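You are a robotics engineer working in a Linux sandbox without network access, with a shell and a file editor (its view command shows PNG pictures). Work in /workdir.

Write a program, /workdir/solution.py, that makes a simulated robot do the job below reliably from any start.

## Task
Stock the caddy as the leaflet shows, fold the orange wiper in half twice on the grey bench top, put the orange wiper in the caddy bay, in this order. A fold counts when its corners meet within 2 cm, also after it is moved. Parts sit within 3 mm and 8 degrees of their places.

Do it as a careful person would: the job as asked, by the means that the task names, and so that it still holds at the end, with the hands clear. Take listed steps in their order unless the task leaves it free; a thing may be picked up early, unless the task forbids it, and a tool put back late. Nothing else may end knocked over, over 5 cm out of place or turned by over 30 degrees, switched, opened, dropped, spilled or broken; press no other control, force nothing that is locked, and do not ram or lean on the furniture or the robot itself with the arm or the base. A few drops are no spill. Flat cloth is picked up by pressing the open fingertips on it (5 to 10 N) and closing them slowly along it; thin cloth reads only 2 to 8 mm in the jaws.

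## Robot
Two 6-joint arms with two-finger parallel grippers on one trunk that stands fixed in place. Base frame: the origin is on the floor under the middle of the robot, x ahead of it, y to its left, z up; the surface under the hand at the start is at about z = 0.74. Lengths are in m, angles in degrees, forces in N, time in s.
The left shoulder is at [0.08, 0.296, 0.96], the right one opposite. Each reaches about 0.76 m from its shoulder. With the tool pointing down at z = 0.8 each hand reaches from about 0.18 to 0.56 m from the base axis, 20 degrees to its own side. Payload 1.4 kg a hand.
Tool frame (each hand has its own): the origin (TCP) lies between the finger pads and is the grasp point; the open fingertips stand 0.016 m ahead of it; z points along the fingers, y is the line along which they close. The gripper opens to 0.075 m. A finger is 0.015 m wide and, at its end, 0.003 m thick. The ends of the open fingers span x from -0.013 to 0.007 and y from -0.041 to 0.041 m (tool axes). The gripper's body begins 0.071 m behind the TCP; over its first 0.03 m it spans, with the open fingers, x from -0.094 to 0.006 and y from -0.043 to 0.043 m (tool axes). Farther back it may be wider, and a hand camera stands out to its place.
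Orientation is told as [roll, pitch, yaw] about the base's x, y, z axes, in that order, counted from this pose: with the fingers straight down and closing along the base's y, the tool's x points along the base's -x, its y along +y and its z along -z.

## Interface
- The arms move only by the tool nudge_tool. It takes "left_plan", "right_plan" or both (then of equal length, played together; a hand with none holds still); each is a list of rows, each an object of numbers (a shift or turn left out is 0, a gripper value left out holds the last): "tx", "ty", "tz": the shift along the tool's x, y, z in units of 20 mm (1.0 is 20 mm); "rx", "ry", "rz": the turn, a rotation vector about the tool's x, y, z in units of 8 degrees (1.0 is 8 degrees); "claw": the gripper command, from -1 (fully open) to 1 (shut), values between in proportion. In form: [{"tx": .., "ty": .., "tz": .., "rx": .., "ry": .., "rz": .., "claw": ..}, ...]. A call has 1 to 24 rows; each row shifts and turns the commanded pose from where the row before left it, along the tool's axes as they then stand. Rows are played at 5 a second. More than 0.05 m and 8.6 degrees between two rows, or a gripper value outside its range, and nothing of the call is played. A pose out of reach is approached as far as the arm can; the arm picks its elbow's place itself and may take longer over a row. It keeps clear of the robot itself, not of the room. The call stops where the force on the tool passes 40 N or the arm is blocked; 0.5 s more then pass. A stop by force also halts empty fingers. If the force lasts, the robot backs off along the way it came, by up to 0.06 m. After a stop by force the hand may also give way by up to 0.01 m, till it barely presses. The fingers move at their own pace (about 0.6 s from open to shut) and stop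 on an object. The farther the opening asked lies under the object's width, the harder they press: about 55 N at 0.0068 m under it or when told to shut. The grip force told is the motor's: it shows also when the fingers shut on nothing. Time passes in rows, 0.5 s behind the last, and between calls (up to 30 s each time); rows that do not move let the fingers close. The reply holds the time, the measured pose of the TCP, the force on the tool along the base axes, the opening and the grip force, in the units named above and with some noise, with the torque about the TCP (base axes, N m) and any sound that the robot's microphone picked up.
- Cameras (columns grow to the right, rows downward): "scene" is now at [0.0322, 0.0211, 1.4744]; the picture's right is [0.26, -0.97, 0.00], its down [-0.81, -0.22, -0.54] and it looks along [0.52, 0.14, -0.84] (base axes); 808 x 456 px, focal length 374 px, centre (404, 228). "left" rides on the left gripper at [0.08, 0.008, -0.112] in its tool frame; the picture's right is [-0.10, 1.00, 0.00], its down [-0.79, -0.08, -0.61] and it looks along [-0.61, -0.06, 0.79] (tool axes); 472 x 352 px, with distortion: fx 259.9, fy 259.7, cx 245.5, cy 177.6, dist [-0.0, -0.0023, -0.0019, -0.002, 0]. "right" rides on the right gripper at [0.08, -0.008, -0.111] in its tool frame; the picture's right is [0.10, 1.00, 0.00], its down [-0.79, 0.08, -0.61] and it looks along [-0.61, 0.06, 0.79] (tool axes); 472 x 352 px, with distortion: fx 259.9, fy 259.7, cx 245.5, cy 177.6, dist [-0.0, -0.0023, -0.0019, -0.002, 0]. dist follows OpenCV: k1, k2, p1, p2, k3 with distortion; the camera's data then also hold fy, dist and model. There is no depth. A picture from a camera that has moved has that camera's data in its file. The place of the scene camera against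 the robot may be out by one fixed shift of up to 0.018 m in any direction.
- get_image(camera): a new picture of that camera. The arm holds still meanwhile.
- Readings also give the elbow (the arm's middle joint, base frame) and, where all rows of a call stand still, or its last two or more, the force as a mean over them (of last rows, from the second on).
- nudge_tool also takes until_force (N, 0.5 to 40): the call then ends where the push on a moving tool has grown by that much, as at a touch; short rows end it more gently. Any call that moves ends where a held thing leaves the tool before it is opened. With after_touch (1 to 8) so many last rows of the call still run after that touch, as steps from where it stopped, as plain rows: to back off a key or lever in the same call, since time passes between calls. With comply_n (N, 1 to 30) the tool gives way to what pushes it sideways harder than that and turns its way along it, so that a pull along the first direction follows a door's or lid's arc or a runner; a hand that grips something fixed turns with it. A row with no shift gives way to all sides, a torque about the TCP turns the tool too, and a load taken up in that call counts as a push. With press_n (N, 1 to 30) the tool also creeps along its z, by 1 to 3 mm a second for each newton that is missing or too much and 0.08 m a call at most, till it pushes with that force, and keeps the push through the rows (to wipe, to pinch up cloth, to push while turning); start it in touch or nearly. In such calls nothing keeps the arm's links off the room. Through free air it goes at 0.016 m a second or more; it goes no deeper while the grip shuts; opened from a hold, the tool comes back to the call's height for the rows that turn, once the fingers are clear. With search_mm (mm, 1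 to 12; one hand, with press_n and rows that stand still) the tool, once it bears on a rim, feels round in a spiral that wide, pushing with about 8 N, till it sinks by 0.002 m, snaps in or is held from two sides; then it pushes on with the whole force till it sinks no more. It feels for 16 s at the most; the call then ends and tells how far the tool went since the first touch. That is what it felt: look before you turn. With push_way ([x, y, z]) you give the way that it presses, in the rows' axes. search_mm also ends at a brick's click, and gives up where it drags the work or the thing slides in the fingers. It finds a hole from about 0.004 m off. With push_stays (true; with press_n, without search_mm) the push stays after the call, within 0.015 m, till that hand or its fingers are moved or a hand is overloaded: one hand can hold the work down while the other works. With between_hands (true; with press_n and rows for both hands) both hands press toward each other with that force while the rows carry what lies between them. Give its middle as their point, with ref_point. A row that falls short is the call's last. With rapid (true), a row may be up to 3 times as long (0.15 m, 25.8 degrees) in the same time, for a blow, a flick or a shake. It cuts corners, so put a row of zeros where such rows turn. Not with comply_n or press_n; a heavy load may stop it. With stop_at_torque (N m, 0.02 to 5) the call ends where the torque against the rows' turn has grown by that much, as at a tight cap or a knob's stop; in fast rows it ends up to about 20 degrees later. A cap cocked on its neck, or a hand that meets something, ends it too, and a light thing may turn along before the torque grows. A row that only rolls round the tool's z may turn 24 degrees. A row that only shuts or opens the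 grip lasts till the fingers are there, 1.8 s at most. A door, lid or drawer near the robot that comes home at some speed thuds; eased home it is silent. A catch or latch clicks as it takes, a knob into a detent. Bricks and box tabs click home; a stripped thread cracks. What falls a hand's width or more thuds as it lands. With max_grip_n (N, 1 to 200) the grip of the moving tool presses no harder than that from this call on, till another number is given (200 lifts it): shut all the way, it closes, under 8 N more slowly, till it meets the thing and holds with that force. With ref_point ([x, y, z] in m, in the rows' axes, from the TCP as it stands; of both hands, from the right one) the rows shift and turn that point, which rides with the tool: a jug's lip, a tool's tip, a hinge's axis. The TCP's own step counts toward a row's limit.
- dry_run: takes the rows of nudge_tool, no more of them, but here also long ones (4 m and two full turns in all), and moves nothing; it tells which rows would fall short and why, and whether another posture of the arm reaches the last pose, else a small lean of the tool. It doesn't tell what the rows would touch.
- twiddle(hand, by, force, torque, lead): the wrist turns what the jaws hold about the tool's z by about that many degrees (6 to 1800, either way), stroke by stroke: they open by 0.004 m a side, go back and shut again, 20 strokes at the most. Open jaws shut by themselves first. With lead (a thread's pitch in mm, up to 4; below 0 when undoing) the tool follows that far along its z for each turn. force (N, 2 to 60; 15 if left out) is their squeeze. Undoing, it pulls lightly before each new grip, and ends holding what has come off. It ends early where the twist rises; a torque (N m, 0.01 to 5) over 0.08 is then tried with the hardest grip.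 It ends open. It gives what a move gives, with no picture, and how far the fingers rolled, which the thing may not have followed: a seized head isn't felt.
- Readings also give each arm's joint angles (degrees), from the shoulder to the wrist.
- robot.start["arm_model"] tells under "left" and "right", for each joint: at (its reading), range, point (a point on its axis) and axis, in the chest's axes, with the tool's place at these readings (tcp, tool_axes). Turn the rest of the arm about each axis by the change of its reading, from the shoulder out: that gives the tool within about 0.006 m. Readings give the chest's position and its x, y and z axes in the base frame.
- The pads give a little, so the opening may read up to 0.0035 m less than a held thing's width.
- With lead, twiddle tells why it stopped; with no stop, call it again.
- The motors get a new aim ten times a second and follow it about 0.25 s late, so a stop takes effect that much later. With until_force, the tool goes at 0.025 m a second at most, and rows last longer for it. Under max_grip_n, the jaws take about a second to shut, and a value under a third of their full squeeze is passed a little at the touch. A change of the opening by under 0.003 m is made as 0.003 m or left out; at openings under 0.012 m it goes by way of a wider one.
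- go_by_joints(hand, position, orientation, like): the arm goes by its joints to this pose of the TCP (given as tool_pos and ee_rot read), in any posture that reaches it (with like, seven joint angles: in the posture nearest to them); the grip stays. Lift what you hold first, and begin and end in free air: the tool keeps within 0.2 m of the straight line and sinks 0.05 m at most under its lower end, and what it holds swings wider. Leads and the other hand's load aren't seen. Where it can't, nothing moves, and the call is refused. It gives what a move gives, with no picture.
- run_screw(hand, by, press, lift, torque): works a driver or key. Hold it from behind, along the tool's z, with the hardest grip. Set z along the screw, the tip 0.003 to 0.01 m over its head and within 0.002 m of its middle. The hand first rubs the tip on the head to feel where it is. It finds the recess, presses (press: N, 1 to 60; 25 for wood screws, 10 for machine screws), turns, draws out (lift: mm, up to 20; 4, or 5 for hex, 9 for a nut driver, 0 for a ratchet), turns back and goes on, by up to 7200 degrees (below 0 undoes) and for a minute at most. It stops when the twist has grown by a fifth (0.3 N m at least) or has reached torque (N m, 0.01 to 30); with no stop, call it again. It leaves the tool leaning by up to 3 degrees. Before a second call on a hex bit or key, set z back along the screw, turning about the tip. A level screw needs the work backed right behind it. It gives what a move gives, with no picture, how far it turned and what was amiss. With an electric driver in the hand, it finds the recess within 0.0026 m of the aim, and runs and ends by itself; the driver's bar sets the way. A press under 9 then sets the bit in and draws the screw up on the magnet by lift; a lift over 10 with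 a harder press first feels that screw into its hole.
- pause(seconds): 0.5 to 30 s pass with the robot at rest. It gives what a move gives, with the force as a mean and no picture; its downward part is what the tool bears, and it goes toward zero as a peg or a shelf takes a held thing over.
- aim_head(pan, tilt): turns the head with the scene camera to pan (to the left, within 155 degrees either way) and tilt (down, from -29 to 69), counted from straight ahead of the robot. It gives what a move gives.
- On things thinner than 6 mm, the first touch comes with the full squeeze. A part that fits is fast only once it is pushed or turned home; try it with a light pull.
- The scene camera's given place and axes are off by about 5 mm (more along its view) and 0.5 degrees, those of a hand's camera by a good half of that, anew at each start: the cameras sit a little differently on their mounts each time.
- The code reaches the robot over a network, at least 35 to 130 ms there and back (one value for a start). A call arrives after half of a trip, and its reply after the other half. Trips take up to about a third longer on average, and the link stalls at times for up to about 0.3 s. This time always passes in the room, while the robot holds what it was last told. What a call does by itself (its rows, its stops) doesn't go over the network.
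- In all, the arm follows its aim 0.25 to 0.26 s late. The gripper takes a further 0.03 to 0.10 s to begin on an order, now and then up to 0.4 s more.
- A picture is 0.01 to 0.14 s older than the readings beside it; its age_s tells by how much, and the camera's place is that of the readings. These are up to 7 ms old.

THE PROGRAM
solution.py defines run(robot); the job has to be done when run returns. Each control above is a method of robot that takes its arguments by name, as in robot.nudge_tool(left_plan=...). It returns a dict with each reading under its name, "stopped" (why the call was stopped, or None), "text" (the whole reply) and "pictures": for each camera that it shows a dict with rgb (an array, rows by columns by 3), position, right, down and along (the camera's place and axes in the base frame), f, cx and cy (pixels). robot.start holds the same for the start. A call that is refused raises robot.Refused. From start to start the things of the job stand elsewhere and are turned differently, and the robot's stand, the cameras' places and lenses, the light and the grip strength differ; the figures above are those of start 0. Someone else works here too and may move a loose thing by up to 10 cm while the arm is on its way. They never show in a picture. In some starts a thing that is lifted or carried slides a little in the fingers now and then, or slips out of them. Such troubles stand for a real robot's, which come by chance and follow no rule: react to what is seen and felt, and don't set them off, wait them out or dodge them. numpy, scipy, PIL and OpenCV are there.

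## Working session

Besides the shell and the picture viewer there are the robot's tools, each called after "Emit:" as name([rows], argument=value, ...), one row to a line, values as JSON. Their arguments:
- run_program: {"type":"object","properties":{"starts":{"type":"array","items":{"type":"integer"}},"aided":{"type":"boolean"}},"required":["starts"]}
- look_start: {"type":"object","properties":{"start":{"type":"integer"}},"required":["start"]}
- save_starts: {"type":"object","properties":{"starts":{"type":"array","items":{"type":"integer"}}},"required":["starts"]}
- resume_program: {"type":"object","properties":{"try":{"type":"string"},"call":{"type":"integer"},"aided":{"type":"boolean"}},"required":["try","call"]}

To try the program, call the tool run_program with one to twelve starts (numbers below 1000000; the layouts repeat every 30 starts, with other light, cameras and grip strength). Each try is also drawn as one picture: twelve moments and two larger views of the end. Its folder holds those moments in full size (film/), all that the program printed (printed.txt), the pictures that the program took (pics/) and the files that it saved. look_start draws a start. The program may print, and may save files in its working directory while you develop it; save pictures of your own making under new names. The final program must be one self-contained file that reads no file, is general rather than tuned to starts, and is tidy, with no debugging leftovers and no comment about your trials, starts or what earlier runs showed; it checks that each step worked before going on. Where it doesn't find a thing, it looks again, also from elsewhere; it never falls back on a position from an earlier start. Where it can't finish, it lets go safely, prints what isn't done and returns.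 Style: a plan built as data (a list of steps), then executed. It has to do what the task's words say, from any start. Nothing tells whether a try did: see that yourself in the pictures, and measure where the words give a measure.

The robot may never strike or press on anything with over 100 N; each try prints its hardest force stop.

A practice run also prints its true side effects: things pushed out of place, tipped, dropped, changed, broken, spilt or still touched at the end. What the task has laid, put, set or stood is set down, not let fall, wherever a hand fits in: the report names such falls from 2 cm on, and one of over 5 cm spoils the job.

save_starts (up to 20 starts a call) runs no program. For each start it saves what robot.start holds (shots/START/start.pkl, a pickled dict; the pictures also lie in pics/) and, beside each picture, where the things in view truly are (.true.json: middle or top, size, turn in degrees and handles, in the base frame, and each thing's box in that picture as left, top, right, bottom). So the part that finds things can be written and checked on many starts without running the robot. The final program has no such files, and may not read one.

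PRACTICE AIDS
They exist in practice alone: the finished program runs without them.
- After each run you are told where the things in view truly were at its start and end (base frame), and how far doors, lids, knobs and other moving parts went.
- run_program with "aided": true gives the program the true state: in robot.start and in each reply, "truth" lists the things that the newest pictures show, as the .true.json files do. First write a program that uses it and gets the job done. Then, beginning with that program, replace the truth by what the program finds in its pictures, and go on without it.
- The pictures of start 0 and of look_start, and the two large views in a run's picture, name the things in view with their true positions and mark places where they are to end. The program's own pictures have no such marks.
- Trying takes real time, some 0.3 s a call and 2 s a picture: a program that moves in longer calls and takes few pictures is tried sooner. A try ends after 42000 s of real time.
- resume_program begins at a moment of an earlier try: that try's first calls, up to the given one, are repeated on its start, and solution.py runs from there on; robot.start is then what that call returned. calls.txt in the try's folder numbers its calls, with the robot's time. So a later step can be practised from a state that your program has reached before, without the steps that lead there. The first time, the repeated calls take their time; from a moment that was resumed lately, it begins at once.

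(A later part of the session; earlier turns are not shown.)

Emit:
run_program(starts=[0], aided=true)

```text
start 0: the program ran to its end; ended at 63 s after 701 calls; force stops 0; side effects: none; picture: runs/017_start0/film.png
truly, at the start (base frame, m): spirit bottle middle [0.304, 0.44, 0.778], turned 89.0 degrees; grease pot middle [0.709, 0.355, 0.764], turned -65.0 degrees; polish bottle middle [0.298, 0.344, 0.774], turned 88.0 degrees; swab tube middle [0.407, 0.429, 0.78], turned 78.0 degrees; brass brush middle [0.587, 0.288, 0.781], turned -69.0 degrees; go gauge middle [0.465, 0.403, 0.773], turned -94.0 degrees; loupe middle [0.537, 0.34, 0.761], turned -34.0 degrees; no-go gauge middle [0.393, 0.343, 0.773], turned -64.0 degrees; bristle brush middle [0.352, 0.333, 0.781], turned -68.0 degrees; orange wiper middle [0.424, -0.151, 0.764], its own corners [[0.425, -0.152, 0.741], [0.429, -0.251, 0.747], [0.478, -0.137, 0.753], [0.371, -0.069, 0.741]], 18% lying open; grey bench top top [0.598, -0.06, 0.74], turned -90.0 degrees; caddy bay top [0.398, 0.155, 0.744], turned -90.0 degrees; care caddy middle [0.448, 0.155, 0.752], turned -90.0 degrees
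truly, at the end (base frame, m): oil bottle middle [0.612, 0.344, 0.784], turned -157.0 degrees; spirit bottle middle [0.304, 0.44, 0.778], turned 89.0 degrees; grease pot middle [0.709, 0.355, 0.764], turned -65.0 degrees; polish bottle middle [0.298, 0.344, 0.774], turned 88.0 degrees; swab tube middle [0.407, 0.429, 0.78], turned 78.0 degrees; brass brush middle [0.587, 0.288, 0.781], turned -69.0 degrees; go gauge middle [0.465, 0.403, 0.773], turned -94.0 degrees; loupe middle [0.537, 0.34, 0.761], turned -34.0 degrees; no-go gauge middle [0.393, 0.343, 0.773], turned -64.0 degrees; bristle brush middle [0.352, 0.333, 0.781], turned -68.0 degrees; orange wiper middle [0.424, -0.151, 0.764], its own corners [[0.425, -0.152, 0.741], [0.429, -0.251, 0.747], [0.478, -0.137, 0.753], [0.371, -0.069, 0.741]], 18% lying open; grey bench top top [0.598, -0.06, 0.74], turned -90.0 degrees; caddy bay top [0.398, 0.155, 0.744], turned -90.0 degrees
```

```bash
cd /workdir/dev; python3 - <<'E'
from lib import *
import pickle,glob,collections,re
out=pickle.load(open(glob.glob('../runs/017_start0/s*probe.pkl')[0],'rb'))['out']; print(len(out))
for t,n in collections.Counter(re.sub(r'[-\d.]+','#',t) for _,t in out).most_common(12): print(n,t[:330])
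E
```

```text
700
507 every row is in reach
57 left hand would fall short: row # (row #: the arm would meet the other arm; short by # m and # degrees; another posture of the arm reaches the last pose)
right hand would fall short: row # (row #: the arm would meet the other arm; short by # m and # degrees; another posture of the arm reaches the last pose)
31 right hand would fall short: row # (row #: the arm would meet the robot's body; short by # m and # degrees; no clear posture reaches the last pose from here; it does with the tool turned by [#, #, #] degrees about the base axes)
30 left hand would fall short: row # (row #: the arm would meet the other arm; short by # m and # degrees; another posture of the arm reaches the last pose)
25 left hand would fall short: row # (row #: the arm would meet the robot's body; short by # m and # degrees; no clear posture reaches the last pose from here; it does with the tool turned by [#, #, #] degrees about the base axes)
22 right hand would fall short: row # (row #: the arm would meet the robot's body; short by # m and # degrees; no clear posture reaches the last pose from here)
14 left hand would fall short: row # (row #: the arm would meet the robot's body; short by # m and # degrees; no clear posture reaches the last pose from here)
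7 right hand would fall short: row # (row #: the arm would meet the other arm; short by # m and # degrees; another posture of the arm reaches the last pose)
4 left hand would fall short: row # (row #: the arm would meet the robot's body; short by # m and # degrees; another posture of the arm reaches the last pose)
2 right hand would fall short: row # (row #: the arm would meet the robot's body; short by # m and # degrees; another posture of the arm reaches the last pose)
1 left hand would fall short: row # (row #: the arm would meet the other arm; short by # m and # degrees; no clear posture reaches the last pose from here; it does with the tool turned by [#, #, #] degrees about the base axes)
right hand would fall short: row # (row #: the arm would meet the other arm; short by # m and # degrees; 
```

```bash
cd /workdir/dev; python3 - <<'E'
from lib import *
import pickle,glob,collections,re
out=pickle.load(open(glob.glob('../runs/017_start0/s*probe.pkl')[0],'rb'))['out']
B=[];A=[]
for P,t in out:
    bad='short' in t; m=re.search(r'short by ([\d.]+) m',t); sh=float(m.group(1)) if m else 0
    if len(P)==1:
        (h,p),=P.items(); mm,r=balls_at(h,p,0.075); d=box_distance(mm,*TRUNK)-r; k=d.argmin(); B.append((d.min(),bad,sh,k,*mm[k]))
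    else:
        (a,ra),(b,rb)=(balls_at(h,P[h],0.075) for h in SIDE); d=cdist(a,b)-ra[:,None]-rb; i,j=np.unravel_index(d.argmin(),d.shape); A.append((d.min(),bad,sh,i,j))
B=np.array(B);A=np.array(A); print(len(hand_balls('left',0.075)))
for n,X in(('body',B),('arms',A)):
    print(n,[(round(lo,2),int(X[(X[:,0]>lo)&(X[:,0]<=lo+0.01),1].sum()),int(((X[:,0]>lo)&(X[:,0]<=lo+0.01)).sum())) for lo in np.arange(-0.02,0.07,0.01).tolist()])
    b=X[X[:,1]>0]; print(b[np.argsort(-b[:,0])][:16].round(3))
E
```

```text
88
body [(-0.02, 10, 21), (-0.01, 21, 31), (0.0, 16, 42), (0.01, 22, 42), (0.02, 12, 35), (0.03, 6, 44), (0.04, 4, 36), (0.05, 2, 53), (0.06, 0, 46)]
[[ 0.057  1.     0.028 88.     0.001 -0.317  1.027]
 [ 0.056  1.     0.006 88.     0.004 -0.328  1.026]
 [ 0.048  1.     0.018 66.     0.179  0.155  0.913]
 [ 0.046  1.     0.07  87.     0.185 -0.045  0.854]
 [ 0.042  1.     0.198 52.     0.171 -0.362  0.843]
 [ 0.042  1.     0.095 87.     0.164  0.127  0.818]
 [ 0.039  1.     0.037 52.     0.171  0.243  0.867]
 [ 0.035  1.     0.012 87.     0.174 -0.245  0.863]
 [ 0.035  1.     0.022 88.    -0.006 -0.263  1.005]
 [ 0.035  1.     0.088 88.     0.102 -0.192  1.005]
 [ 0.032  1.     0.021  4.     0.151  0.066  0.849]
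 [ 0.032  1.     0.065 96.     0.183 -0.426  0.957]
 [ 0.029  1.     0.033  1.     0.144 -0.117  0.841]
 [ 0.028  1.     0.011 21.     0.141 -0.25   0.944]
 [ 0.028  1.     0.018 76.     0.15   0.45   0.889]
 [ 0.028  1.     0.015 87.     0.167 -0.248  0.859]]
arms [(-0.02, 35, 57), (-0.01, 22, 41), (0.0, 15, 39), (0.01, 11, 38), (0.02, 7, 30), (0.03, 5, 38), (0.04, 3, 38), (0.05, 2, 30), (0.06, 0, 39)]
[[ 0.059  1.     0.085 66.    87.   ]
 [ 0.058  1.     0.008 96.    87.   ]
 [ 0.05   1.     0.038 71.    67.   ]
 [ 0.047  1.     0.011 82.    95.   ]
 [ 0.043  1.     0.029 66.    67.   ]
 [ 0.038  1.     0.039 10.     1.   ]
 [ 0.035  1.     0.014 51.    87.   ]
 [ 0.034  1.     0.026 82.    71.   ]
 [ 0.034  1.     0.036 96.     1.   ]
 [ 0.032  1.     0.019 32.    69.   ]
 [ 0.029  1.     0.037 96.     1.   ]
 [ 0.028  1.     0.022 95.    94.   ]
 [ 0.028  1.     0.014 52.    87.   ]
 [ 0.027  1.     0.023  0.    79.   ]
 [ 0.024  1.     0.188 96.    87.   ]
 [ 0.024  1.     0.014 96.    53.   ]]
```

```bash
cd /workdir/dev; cat > p1fit.py <<'E'
from lib import *
import pickle,glob,re
out=pickle.load(open(glob.glob('../runs/017_start0/s*probe.pkl')[0],'rb'))['out']
B=[];A=[]
for P,t in out:
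    bad='short' in t; Q=dict(P)
    if bad:
        m=re.search(r'(left|right) hand would.*?short by ([\d.]+) m',t); f=1-float(m.group(2))/gap(park_pose(m.group(1)),P[m.group(1)])[0]
        if ('body' in t)!=(len(P)==1): continue
        Q={h:blend(park_pose(h),p,f) for h,p in P.items()}
    (B if len(P)==1 else A).append(([(p,arm_points(h,joints_at(h,p))) for h,p in Q.items()],bad))
def pack(X,k): return np.array([x[0][k][0] for x in X]),np.array([x[0][k][1] for x in X])
pb,pl,pr=pack(B,0),pack(A,0),pack(A,1); yb=np.array([x[1] for x in B]); ya=np.array([x[1] for x in A])
def balls(v,PJ):
    P,J=PJ; H=v[:18].reshape(6,3); loc=np.c_[H[:,0],0*H[:,0],H[:,1]]
    return np.concatenate([P[:,None,:3,3]+loc@P[:,:3,:3].swapaxes(1,2),ARM_BALLS[2:,:4]@J],1),np.r_[H[:,2],[v[18]]*5,v[19],v[20]]
def dist(v):
    m,r=balls(v,pb); db=(box_distance(m,(-0.3,-v[21],v[22]),(v[23],v[21],v[24]))-r).min(1)
    (a,r),(b,_)=balls(v,pl),balls(v,pr); da=(np.linalg.norm(a[:,:,None]-b[:,None],axis=-1)-r[:,None]-r).min((1,2)); return db,da
v0=np.r_[0,0,0.03, -0.02,-0.04,0.05, -0.044,-0.08,0.06, -0.044,-0.13,0.045, 0.03,-0.11,0.03, 0.08,-0.112,0.035, .05,.05,.05, .42,.86,.12,.92]
def res(v):
    db,da=dist(v); return np.r_[np.where(yb,db,np.minimum(db,0))/0.005,np.where(ya,da,np.minimum(da,0))/0.005,(v-v0)/0.03]
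f=least_squares(res,v0,loss='soft_l1'); v=f.x; print(v[:18].reshape(6,3).round(3),v[18:].round(3))
for d,y in zip(dist(v),(yb,ya)): print(np.percentile(d[y],[0,10,50,90,97,100]).round(3),np.percentile(d[~y],[0,3,10]).round(3))
E
python3 p1fit.py
```

```text
[[ 0.052 -0.021  0.004]
 [ 0.006 -0.005  0.028]
 [-0.046 -0.098  0.049]
 [-0.059 -0.127  0.037]
 [ 0.009 -0.141 -0.001]
 [ 0.114 -0.096 -0.019]] [0.052 0.046 0.076 0.436 0.841 0.135 0.952]
[-0.027 -0.011  0.008  0.036  0.049  0.052] [-0.045 -0.023 -0.007]
[-0.033 -0.014  0.007  0.039  0.06   0.067] [-0.054 -0.015 -0.003]
```

```bash
cd /workdir/dev
python3 - <<'E'
s=open('src/40_room.py').read()
old=s[s.index('ARM_BALLS = '):s.index('HEAD_EYE = ')]
s=s.replace(old,'''ARM_BALLS = np.array([(0, 1 - s, s, 0, 0.045) for s in np.linspace(0, 1, 6)] + [(0, 0, 0.3, 0.7, 0.042)])
TRUNK = (-0.3, -0.44, 0.84), (0.145, 0.44, 0.93)
''').replace("balls_apart(balls, beside), 0.04)","balls_apart(balls, beside), 0.05)")
s=s.replace("np.zeros(len(sight))]","np.full(len(sight), -0.02)]")
open('src/40_room.py','w').write(s)
s=open('src/60_wiper.py').read()
s=s.replace("balls_apart(*stage) > 0.03","balls_apart(*stage) > 0.04")
open('src/60_wiper.py','w').write(s)
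s=open('c4.py').read()
s=s.replace("0.04,0.22)","0.04,0.25)").replace("0.46,True","0.47,True")
open('c4.py','w').write(s)
s=open('dbg.py').read()
open('dbg.py','w').write(s)
s=open('build.py').read()
s=s.replace("'\\n_run=run\\ndef run(robot):\\n    _run(Rec(robot))\\n'","'\\n_run=run\\ndef run(robot):\\n    try: _run(Rec(robot))\\n    except Exception:\\n        import traceback; dbg(traceback.format_exc()[-900:])\\n'")
open('build.py','w').write(s)
E
python3 build.py c4.py 25; tail -5 ../solution.py
```

```text
_run=run
def run(robot):
    try: _run(Rec(robot))
    except Exception:
        import traceback; dbg(traceback.format_exc()[-900:])
```

Emit:
resume_program(try="014_start25", call=65, aided=true)

```text
start 25: the program ran to its end; ended at 176 s after 33 calls; force stops 0; side effects: none; picture: runs/018_start25/film.png
truly, at the start (base frame, m): oil bottle middle [0.507, 0.265, 0.784], turned -85.0 degrees; spirit bottle middle [0.41, 0.229, 0.778], turned -69.0 degrees; grease pot middle [0.462, 0.385, 0.764], turned 4.0 degrees; polish bottle middle [0.58, 0.252, 0.774], turned -128.0 degrees; swab tube middle [0.555, 0.142, 0.78], turned 46.0 degrees; brass brush middle [0.453, 0.217, 0.781], turned -90.0 degrees; go gauge middle [0.301, 0.254, 0.773], turned -85.0 degrees; loupe middle [0.197, 0.29, 0.761], turned 62.0 degrees; no-go gauge middle [0.254, 0.328, 0.773], turned -67.0 degrees; bristle brush middle [0.225, 0.215, 0.781], turned -93.0 degrees; orange wiper middle [0.373, -0.197, 0.763], its own corners [[0.375, -0.222, 0.741], [0.304, -0.263, 0.741], [0.411, -0.177, 0.748], [0.425, -0.092, 0.741]], 23% lying open; grey bench top top [0.498, -0.16, 0.74], turned -90.0 degrees; caddy bay top [0.298, 0.055, 0.744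], turned -90.0 degrees; care caddy middle [0.348, 0.055, 0.752], turned -90.0 degrees; leaflet middle [0.707, -0.02, 0.873], turned -88.0 degrees
truly, at the end (base frame, m): oil bottle middle [0.507, 0.265, 0.784], turned -85.0 degrees; spirit bottle middle [0.41, 0.229, 0.778], turned -69.0 degrees; grease pot middle [0.462, 0.385, 0.764], turned 4.0 degrees; polish bottle middle [0.58, 0.252, 0.774], turned -128.0 degrees; swab tube middle [0.555, 0.142, 0.78], turned 46.0 degrees; brass brush middle [0.453, 0.217, 0.781], turned -90.0 degrees; go gauge middle [0.301, 0.254, 0.773], turned -85.0 degrees; loupe middle [0.197, 0.29, 0.761], turned 62.0 degrees; no-go gauge middle [0.254, 0.328, 0.773], turned -67.0 degrees; bristle brush middle [0.225, 0.215, 0.781], turned -93.0 degrees; orange wiper middle [0.414, -0.249, 0.747], its own corners [[0.472, -0.085, 0.741], [0.452, -0.217, 0.744], [0.492, -0.36, 0.741], [0.48, -0.379, 0.744]], 46% lying open; grey bench top top [0.498, -0.16, 0.74], turned -90.0 degrees; caddy bay top [0.298, 0.055, 0.744], turned -90.0 degrees
```

```bash
cd /workdir/dev; ./L.sh 018_start25
```

```text
[4s c1 t123.0] wiper flat [[0.237, -0.134, 0.743], [0.393, -0.105, 0.755], [0.429, -0.391, 0.741], [0.22, -0.404, 0.743]] 0.71 0.781 sides [0.271 0.159 0.288 0.209]
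[5s c1 t123.0] chosen [((5.3), (-15.0), ([ 0.384 , -0.1538,  0.742 ]), [20, 30]), ((2.6), (0.0), ([ 0.414 , -0.3445,  0.742 ]), [0, 0])]
[15s c5 t132.9] touch left [-0.0006  0.0009  0.0028] [0.3 0.  1.3]
[19s c6 t134.5] touch right [ 0.0014  0.0014 -0.0013] [ 1.1 -0.5  0.3]
[29s c8 t138.2] pinched left [0.006  0.0063 0.0014] [-2.43  4.74  7.23] 0.0019
[44s c11 t141.9] pinched right [ 0.0029 -0.0113 -0.004 ] [-0.66 -1.7   8.47] 0.0016
[45s c12 t141.9] {'left': 0.0019, 'right': 0.0016}
[45s c12 t141.9] wiper pinched [[0.238, -0.135, 0.743], [0.387, -0.122, 0.741], [0.431, -0.367, 0.741], [0.227, -0.407, 0.743]] 0.69 0.78 sides [0.272 0.149 0.249 0.208]
[62s c14 t146.7] wiper hanging [[0.507, -0.117, 0.753], [0.555, -0.17, 0.996], [0.576, -0.353, 1.021], [0.568, -0.387, 0.747]] 0.13 1.034 sides [0.278 0.253 0.186 0.276]
[62s c14 t146.7] [(0.0016, ([-0.53,  0.14,  0.34])), (0.0016, ([ 1.53, -0.05,  0.16]))]
[78s c16 t151.7] wiper laid [[0.478, -0.1, 0.741], [0.253, -0.143, 0.812], [0.268, -0.356, 0.838], [0.471, -0.392, 0.743]] 0.76 0.85 sides [0.292 0.24  0.215 0.227]
[79s c18 t151.7] targets {'left': ([ 0.478, -0.2  ,  0.742]), 'right': ([ 0.471, -0.388,  0.742])}
[79s c18 t151.7] chosen [((8.0), (-22.252723979593554), ([ 0.4574, -0.2426,  0.742 ]), [50]), ((0.0), (-7.252723979593553), ([ 0.4666, -0.3436,  0.742 ]), [0])]
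[96s c20 t157.1] wiper over [[0.474, -0.1, 0.741], [0.44, -0.238, 0.742], [0.489, -0.345, 0.76], [0.471, -0.393, 0.743]] 0.45 0.781 sides [0.293 0.142 0.119 0.054]
[108s c24 t161.2] touch left [ 0.0022 -0.001   0.0112] [0.  0.5 0.3]
[113s c25 t162.9] touch right [0.0019 0.0008 0.0005] [ 0.4 -0.6  1.6]
[113s c25 t162.9] wiper down [[0.474, -0.1, 0.741], [0.45, -0.235, 0.742], [0.486, -0.35, 0.741], [0.471, -0.393, 0.743]] 0.45 0.781 sides [0.293 0.137 0.12  0.046]
[147s c33 t175.9] wiper folded [[0.474, -0.1, 0.741], [0.448, -0.231, 0.744], [0.482, -0.376, 0.741], [0.47, -0.394, 0.744]] 0.46 0.778 sides [0.294 0.134 0.149 0.023]
[148s c33 t175.9] Traceback (most recent call last):
  File "solution.py", line 1493, in run
    try: _run(Rec(robot))
         ~~~~^^^^^^^^^^^^
  File "solution.py", line 1489, in run
    o=fold(rig,room,o,c,heading_of(d),ly-0.03,0.47,True)
  File "solution.py", line 1459, in fold
    choice=choose_pinches(room,{h:list(pinches_near(o,corners[h],corners[other(h)])) for h in SIDE},motion)
  File "solution.py", line 1333, in choose_pinches
    raise Trouble("the hands cannot take the wiper where it lies")
<run_path>.Trouble: the hands cannot take the wiper where it lies
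```

View /workdir/view/v.png

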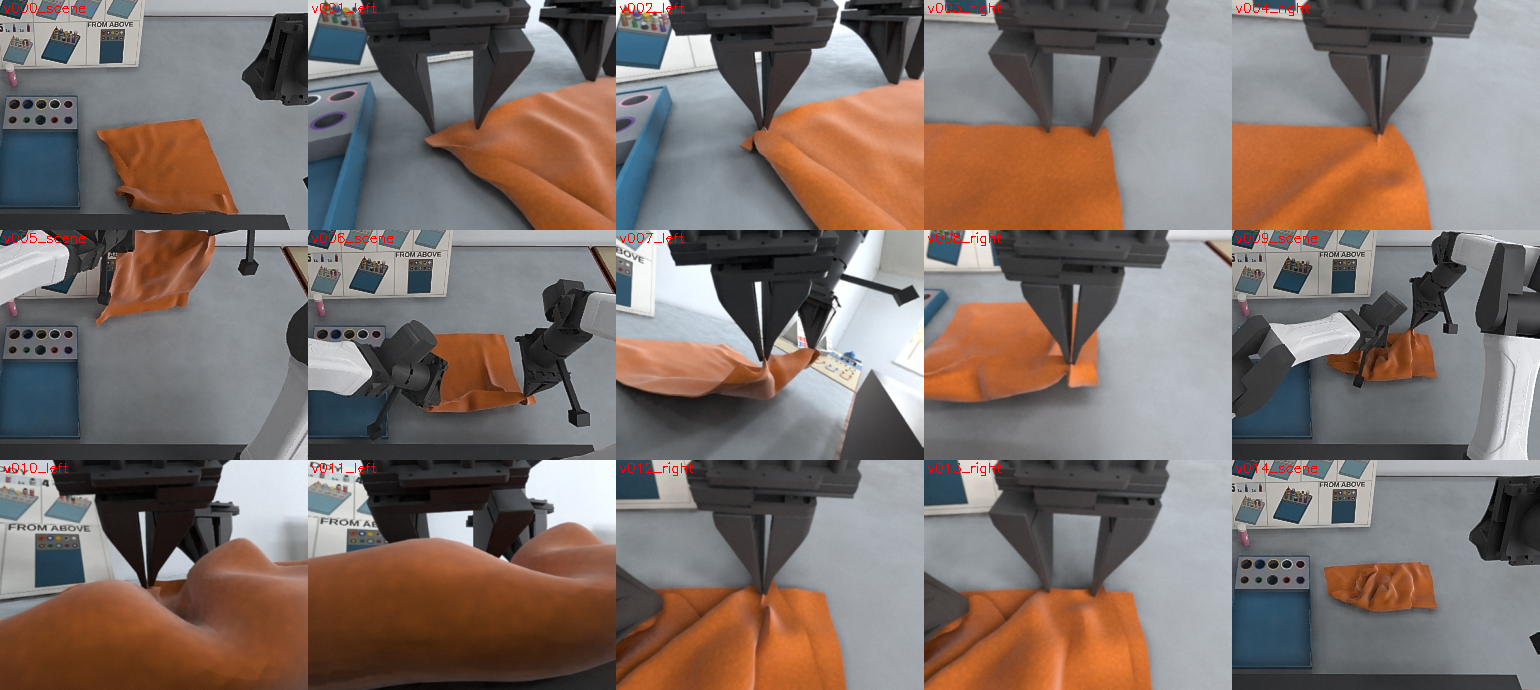

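```bash
cd /workdir/dev; python3 - <<'E'
s=open('src/40_room.py').read()
s=s.replace('''def follow(rig, room, wishes, free_end=True, in_sight=(), **options):
    """Lead one hand or both through equally many wished poses; at the end some points may have to be in sight."""''','''def follow(rig, room, wishes, free_end=True, **options):
    """Lead one hand or both through equally many wished poses."""''')
a=s.index("        for point in in_sight"); b=s.index("        opening = max(rig"); s=s[:a]+s[b:]
s=s.replace("HEAD_EYE = np.array([0.03, 0.01, 1.47])\n","")
open('src/40_room.py','w').write(s)
s=open('src/10_arm.py').read()
old=s[s.index('    def sweep('):s.index('    def swing(')]
new='''    def sweep(self, shifts, start, end, **options):
        """Move the fingers slowly between two openings while the hands shift."""
        count = int(abs(end - start) / 0.0035)
        plans = {}
        for hand, by in shifts.items():
            command = self.arms[hand].command
            row = row_between(command, shifted(command, by / count))
            rows = [{**row, "claw": claw_for(opening)} for opening in np.linspace(start, end, count + 1)[1:]]
            plans[f"{hand}_plan"] = [{}] * (3 if options else 0) + rows + [{}] * 2
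        reply = self.take(self.robot.nudge_tool(**plans, **options))
        for hand, by in shifts.items():
            arm = self.arms[hand]
            arm.command = arm.read if options or reply["stopped"] else shifted(arm.command, by)
            dbg_move(self, hand, reply, {})  #dbg

'''
s=s.replace(old,new)
open('src/10_arm.py','w').write(s)
s=open('src/60_wiper.py').read()
s=s.replace('''        rig.sweep(hand, PINCH_OPENING, 0, unit(pinch.inner - pinch.outer) * PINCH_OPENING / 2, force)
''','''        rig.sweep({hand: pinch.inner - pinch.middle}, PINCH_OPENING, 0, press_n=force,
                  push_way=(-rig.arms[hand].read[2, :3]).tolist())
''')
open('src/60_wiper.py','w').write(s)
E
cat > c4.py <<'E'
def line(a,b,n): return a+(np.asarray(b)-a)*np.linspace(0,1,n+1)[1:,None]
def lift_and_lay(rig,room,ends,span,mid_y,x_far,length=0.29,drag=0.09):
    t=tips(rig); m0=(t['left']+t['right'])/2; h0=heading_of(t['left']-t['right'])
    top=np.array([x_far+drag,mid_y,BENCH_Z+length+0.03]); S=np.linspace(0,1,9)[1:]
    M=m0+(top-m0)*np.c_[S**2,S**2,np.minimum(1.3*S,1)]; D=level(h0+wrapped(90-h0)*np.clip(2*S-1,0,1))*span/2
    lead_wiper(rig,room,{'left':M+D,'right':M-D},ends,step=0.03,rest=2)
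    rig.look('scene'); W('hanging'); dbg([(a.opening,a.force) for a in rig.arms.values()])
    end=np.array([x_far-0.22,mid_y,BENCH_Z+0.06])
    M=line(top,end,8); D=level(90)*span/2
    lead_wiper(rig,room,{'left':M+D,'right':M-D},ends)
def take_end(rig,room,o,corners,inward,left_y,x_far):
    width=np.linalg.norm(corners['left']-corners['right']); turn=wrapped(180-inward)
    goal=np.array([x_far,left_y,WIPER_Z]); motion=pose_of(goal)@turn_about_z(turn)@pose_of(-corners['left'])
    choice=choose_pinches(room,{h:list(pinches_near(o,corners[h],corners[other(h)])) for h in SIDE},motion)
    dbg(corners,take_pinches(rig,room,choice)); W('pinched')
    span=np.linalg.norm(choice['left'][0].inner-choice['right'][0].inner)-0.002
    lift_and_lay(rig,room,{h:c[1][1] for h,c in choice.items()},span,left_y-width/2,x_far)
    rig.look('left'); rig.look('right'); W('laid')
    return choice,motion
def fold(rig,room,o,corners,inward,left_y,x_far):
    choice,motion=take_end(rig,room,o,corners,inward,left_y,x_far)
    final={h:choice[h][0].moved(motion) for h in SIDE}; poses={h:shifted(choice[h][1][1],final[h].inner-final[h].middle) for h in SIDE}
    away=level(0); t=tips(rig); tr={}
    for h in SIDE:
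        peak=final[h].inner-away*0.142+UP*0.142
        tr[h]=np.r_[line(t[h],peak,4),line(peak,final[h].inner+(UP-away)*0.05,4)]
    lead_wiper(rig,room,tr,poses,step=0.02)
    T={}
    for h in SIDE: T[h]=Outline(rig.look(h)).farthest(45*SIDE[h])
    dbg('targets',T); W('over')
    turn=wrapped(heading_of(T['left']-T['right'])-heading_of(corners['left']-corners['right']))
    final={h:choice[h][0].moved(pose_of(T[h])@turn_about_z(turn)@pose_of(-corners[h])) for h in SIDE}
    sel=choose_pinches(room,{h:[final[h]] for h in SIDE}); poses={h:shifted(sel[h][1][0],final[h].inner-final[h].middle) for h in SIDE}
    touch_down(rig,poses); W('down')
    for h in SIDE: rig.look(h)
    rig.sweep({h:1.4*(final[h].middle-final[h].inner)-0.003*UP for h in SIDE},0.003,PINCH_OPENING)
    for h in SIDE: rig.look(h); dbg('opened',h,tips(rig)[h]-final[h].middle,rig.arms[h].force)
    travel(rig,room,{h:park_pose(h) for h in SIDE})
    o=Outline(rig.look('scene')); W('folded'); return o
def run(robot):
    rig,caddy=dev_setup(robot,park=False); room=dev_room(caddy); cx,cy=caddy[:2,3]; ly=cy-0.16
    for step in STEPS:
        o=Outline(rig.look('scene')); W(step)
        c={'left':o.farthest(45),'right':o.farthest(-45)}
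        if step=='lay':
            take_end(rig,room,o,c,heading_of(c['left']-c['right'])+90,ly,0.47); let_go(rig,room,SIDE)
        if step=='fold1': fold(rig,room,o,c,heading_of(c['left']-c['right'])+90,ly,0.47)
        if step=='fold2':
            d=c['right']-c['left']; c={'left':o.farthest(heading_of(d)-135),'right':c['left']}
            fold(rig,room,o,c,heading_of(d),ly-0.03,0.47)
STEPS=['lay','fold1','fold2']
E
python3 build.py c4.py 25; python3 - <<'E'
from lib import *
room=dev_room(caddy_pose(.348,.055,0))
for cxy in ((.348,.055),(.498,.055)):
  room=dev_room(caddy_pose(*cxy,0))
  o=Outline.__new__(Outline); P=WIPER_CHART.points(0); o.mask=(P[...,0]>0.325)&(P[...,0]<0.47)&(P[...,1]<-0.105)&(P[...,1]>-0.4)
  c={'left':np.array([0.325,-0.105,WIPER_Z]),'right':np.array([0.47,-0.105,WIPER_Z])}
  for turn in (-90,-70):
    motion=pose_of([0.47,-0.135,WIPER_Z])@turn_about_z(turn)@pose_of(-c['left'])
    try: choose_pinches(room,{h:list(pinches_near(o,c[h],c[other(h)])) for h in SIDE},motion)
    except Trouble as e: print(e)
E
```

```text
the hands cannot take the wiper where it lies
the hands cannot take the wiper where it lies
the hands cannot take the wiper where it lies
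the hands cannot take the wiper where it lies
```

```bash
cd /workdir/dev; python3 - <<'E'
s=open('src/60_wiper.py').read()
s=s.replace('''        return (self.inner + self.outer) / 2
''','''        return (self.inner + self.outer) / 2

    @property
    def opening(self):
        return np.linalg.norm(self.inner - self.outer) - FINGER_SHAPE[0][2]
''')
s=s.replace("arm_balls(hand, points, axes, PINCH_OPENING)","arm_balls(hand, points, axes, pinch.opening)")
s=s.replace('''    travel(rig, room, {hand: shifted(pose, 0.03 * UP) for hand, pose in poses.items()}, opening=PINCH_OPENING)
''','''    opening = max(pinch.opening for pinch, _ in choice.values())
    travel(rig, room, {hand: shifted(pose, 0.03 * UP) for hand, pose in poses.items()}, opening=opening)
''')
s=s.replace("rig.sweep({hand: pinch.inner - pinch.middle}, PINCH_OPENING, 0,","rig.sweep({hand: (pinch.inner - pinch.middle) * (len(choice) - 1)}, opening, 0,")
open('src/60_wiper.py','w').write(s)
s=open('c4.py').read()
s=s[:s.index('def run(robot)')]+'''
def hem_pinch(o,a,b,inward,opening,inset=0.010):
    mid=(a+b)/2+level(inward)*inset; ap=unit(b-a)*(opening/2+0.0015)
    return [Pinch(mid+ap,mid-ap,wrapped(inward+180))]
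def fold2(rig,room,o,a,b,inward,mid_y,x_far,opening=0.06,h='right'):
    turn=wrapped(180-inward); motion=pose_of([x_far,mid_y,WIPER_Z])@turn_about_z(turn)@pose_of(-(a+b)/2)
    choice=choose_pinches(room,{h:hem_pinch(o,a,b,inward,opening)},motion); p,(p0,p1)=choice[h]
    dbg(a,b,take_pinches(rig,room,choice)); W('pinched'); rig.look('scene')
    m0=tips(rig)[h]; top=np.array([x_far+0.07,mid_y,BENCH_Z+0.32]); S=np.linspace(0,1,9)[1:]
    M=m0+(top-m0)*np.c_[S,S,np.minimum(1.3*S,1)]+np.sin(np.pi*S)[:,None]*level(inward)*0.06
    lead_wiper(rig,room,{h:M},{h:p1},step=0.03,rest=2); rig.look('scene'); rig.look('left'); W('hanging'); dbg(rig.arms[h].opening)
    end=np.array([x_far-0.22,mid_y,BENCH_Z+0.06])
    lead_wiper(rig,room,{h:line(top,end,8)},{h:p1}); rig.look('scene'); rig.look(h); W('laid')
    f=p.moved(motion).middle; away=level(0); peak=f-away*0.142+UP*0.142
    lead_wiper(rig,room,{h:np.r_[line(end,peak,4),line(peak,f+(UP-away)*0.05,4)]},{h:p1},step=0.02)
    o=Outline(rig.look(h)); A,B=o.farthest(45),o.farthest(-45); dbg('targets',A,B); W('over')
    motion=pose_of((A+B)/2)@turn_about_z(wrapped(heading_of(A-B)-90-inward-180))@pose_of(-(a+b)/2)
    pose=choose_pinches(room,{h:[p.moved(motion)]})[h][1][0]
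    touch_down(rig,{h:pose}); W('down'); rig.look(h)
    rig.sweep({h:-0.003*UP},0.005,opening); rig.look(h)
    travel(rig,room,{h:park_pose(h)}); rig.look('scene'); W('folded2')
def run(robot):
    rig,caddy=dev_setup(robot,park=False); room=dev_room(caddy); cx,cy=caddy[:2,3]; ly=cy-0.16
    for step in STEPS:
        o=Outline(rig.look('scene')); W(step)
        c={'left':o.farthest(45),'right':o.farthest(-45)}; d=heading_of(c['right']-c['left'])
        if step=='lay':
            take_end(rig,room,o,c,d-90,ly,0.47); let_go(rig,room,SIDE)
        if step=='fold1': fold(rig,room,o,c,d-90,ly,0.47)
        if step=='fold2':
            b=o.farthest(d-135); b=c['left']+level(d-90)*((b-c['left'])@level(d-90)); fold2(rig,room,o,c['left'],b,d,ly-0.10,0.47)
STEPS=['lay','fold1','fold2']
'''
open('c4.py','w').write(s)
E
python3 build.py c4.py 25
```

```text
(no output)
```

Emit:
resume_program(try="014_start25", call=65, aided=true)

```text
start 25: the program ran to its end; ended at 148 s after 14 calls; force stops 0; side effects: press wiper is still touched; picture: runs/019_start25/film.png
truly, at the start (base frame, m): oil bottle middle [0.507, 0.265, 0.784], turned -85.0 degrees; spirit bottle middle [0.41, 0.229, 0.778], turned -69.0 degrees; grease pot middle [0.462, 0.385, 0.764], turned 4.0 degrees; polish bottle middle [0.58, 0.252, 0.774], turned -128.0 degrees; swab tube middle [0.555, 0.142, 0.78], turned 46.0 degrees; brass brush middle [0.453, 0.217, 0.781], turned -90.0 degrees; go gauge middle [0.301, 0.254, 0.773], turned -85.0 degrees; loupe middle [0.197, 0.29, 0.761], turned 62.0 degrees; no-go gauge middle [0.254, 0.328, 0.773], turned -67.0 degrees; bristle brush middle [0.225, 0.215, 0.781], turned -93.0 degrees; orange wiper middle [0.373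, -0.197, 0.763], its own corners [[0.375, -0.222, 0.741], [0.304, -0.263, 0.741], [0.411, -0.177, 0.748], [0.425, -0.092, 0.741]], 23% lying open; grey bench top top [0.498, -0.16, 0.74], turned -90.0 degrees; caddy bay top [0.298, 0.055, 0.744], turned -90.0 degrees; care caddy middle [0.348, 0.055, 0.752], turned -90.0 degrees; leaflet middle [0.707, -0.02, 0.873], turned -88.0 degrees
truly, at the end (base frame, m): oil bottle middle [0.507, 0.265, 0.784], turned -85.0 degrees; spirit bottle middle [0.41, 0.229, 0.778], turned -69.0 degrees; swab tube middle [0.555, 0.142, 0.78], turned 46.0 degrees; brass brush middle [0.453, 0.217, 0.781], turned -90.0 degrees; go gauge middle [0.301, 0.254, 0.773], turned -85.0 degrees; loupe middle [0.197, 0.29, 0.761], turned 62.0 degrees; no-go gauge middle [0.254, 0.328, 0.773], turned -67.0 degrees; bristle brush middle [0.225, 0.215, 0.781], turned -93.0 degrees; orange wiper middle [0.56, -0.233, 0.888], its own corners [[0.491, -0.099, 0.761], [0.563, -0.146, 1.018], [0.585, -0.335, 1.026], [0.559, -0.364, 0.745]], 12% lying open; grey bench top top [0.498, -0.16, 0.74], turned -90.0 degrees; caddy bay top [0.298, 0.055, 0.744], turned -90.0 degrees; leaflet middle [0.707, -0.02, 0.873], turned -88.0 degrees; care caddy middle [0.348, 0.055, 0.752], turned -90.0 degrees
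```

```bash
cd /workdir/dev; ./L.sh 019_start25 6 0.85
```

```text
[4s c1 t123.0] wiper lay [[0.237, -0.134, 0.743], [0.393, -0.105, 0.755], [0.429, -0.391, 0.741], [0.22, -0.404, 0.743]] 0.71 0.781 sides [0.271 0.159 0.288 0.209]
[5s c1 t123.0] chosen [((5.3), (-15.0), ([ 0.384 , -0.1538,  0.742 ]), [20, 30]), ((2.6), (0.0), ([ 0.414 , -0.3445,  0.742 ]), [0, 0])]
[16s c6 t133.8] touch left [ 0.0003 -0.0002  0.0027] [-0.7  0.5  0.9]
[20s c7 t135.4] touch right [ 0.0005  0.0005 -0.0018] [0.1 0.6 0.5]
[30s c9 t139.0] pinched left [0.0081 0.0058 0.0016] [-2.48  4.84  7.2 ] 0.0019
[43s c12 t142.7] pinched right [ 0.0028 -0.0121 -0.0038] [-0.76 -2.22  8.11] 0.0019
[44s c13 t142.7] {'left': ([ 0.399, -0.109,  0.742]), 'right': ([ 0.424, -0.388,  0.742])} {'left': 0.0019, 'right': 0.0019}
[44s c13 t142.7] wiper pinched [[0.244, -0.133, 0.748], [0.397, -0.13, 0.741], [0.431, -0.368, 0.741], [0.227, -0.405, 0.743]] 0.69 0.782 sides [0.272 0.153 0.24  0.207]
[60s c14 t147.5] ~^^^^^^^^^^^^
  File "solution.py", line 1517, in run
    take_end(rig,room,o,c,d-90,ly,0.47); let_go(rig,room,SIDE)
    ~~~~~~~~^^^^^^^^^^^^^^^^^^^^^^^^^^^
  File "solution.py", line 1467, in take_end
    lift_and_lay(rig,room,{h:c[1][1] for h,c in choice.items()},span,left_y-width/2,x_far)
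    ~~~~~~~~~~~~^^^^^^^^^^^^^^^^^^^^^^^^^^^^^^^^^^^^^^^^^^^^^^^^^^^^^^^^^^^^^^^^^^^^^^^^^^
  File "solution.py", line 1456, in lift_and_lay
    lead_wiper(rig,room,{'left':M+D,'right':M-D},ends,step=0.03,rest=2)
    ~~~~~~~~~~^^^^^^^^^^^^^^^^^^^^^^^^^^^^^^^^^^^^^^^^^^^^^^^^^^^^^^^^^
  File "solution.py", line 1376, in lead_wiper
    follow(rig, room, wishes, step=step, **options)
    ~~~~~~^^^^^^^^^^^^^^^^^^^^^^^^^^^^^^^^^^^^^^^^^
  File "solution.py", line 1180, in follow
    raise Trouble(f"a move was cut short ({stopped or 'out of reach'})")
<run_path>.Trouble: a move was cut short (out of reach)
```

View /workdir/view/v.png

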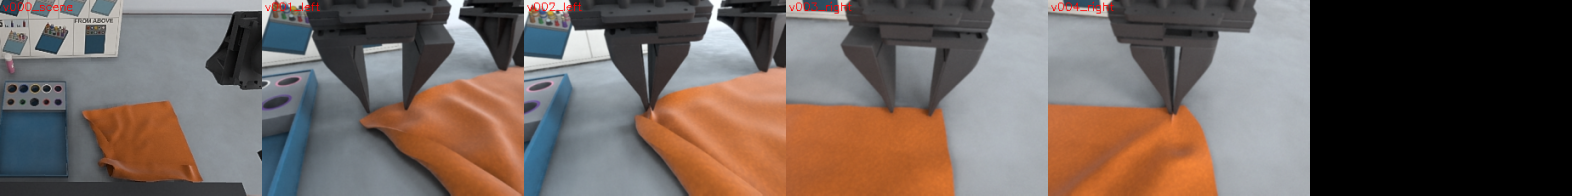

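```bash
cd /workdir/dev; tail -2 ../runs/019_start25/moves.txt | cut -c1-500; grep track ../runs/019_start25/log.txt
```

```text
c14 t147.5 left at [ 0.5427 -0.1558  1.0425] lag [ 4.6  3.9 22.8] 1.6 F [ 0.27 -0.17  0.54] open 0.0019 {} None []
c14 t147.5 right at [ 0.5486 -0.3512  1.0418] lag [ 0.6  0.5 30.9] 2.3 F [ 2.12 -0.13  0.63] open 0.0019 {} None []
[5s c1 t123.0] track left 9 0.6
[5s c1 t123.0] track right 9 0.0
[44s c13 t142.7] track left 9 6.0
[45s c13 t142.7] track right 9 4.2
```

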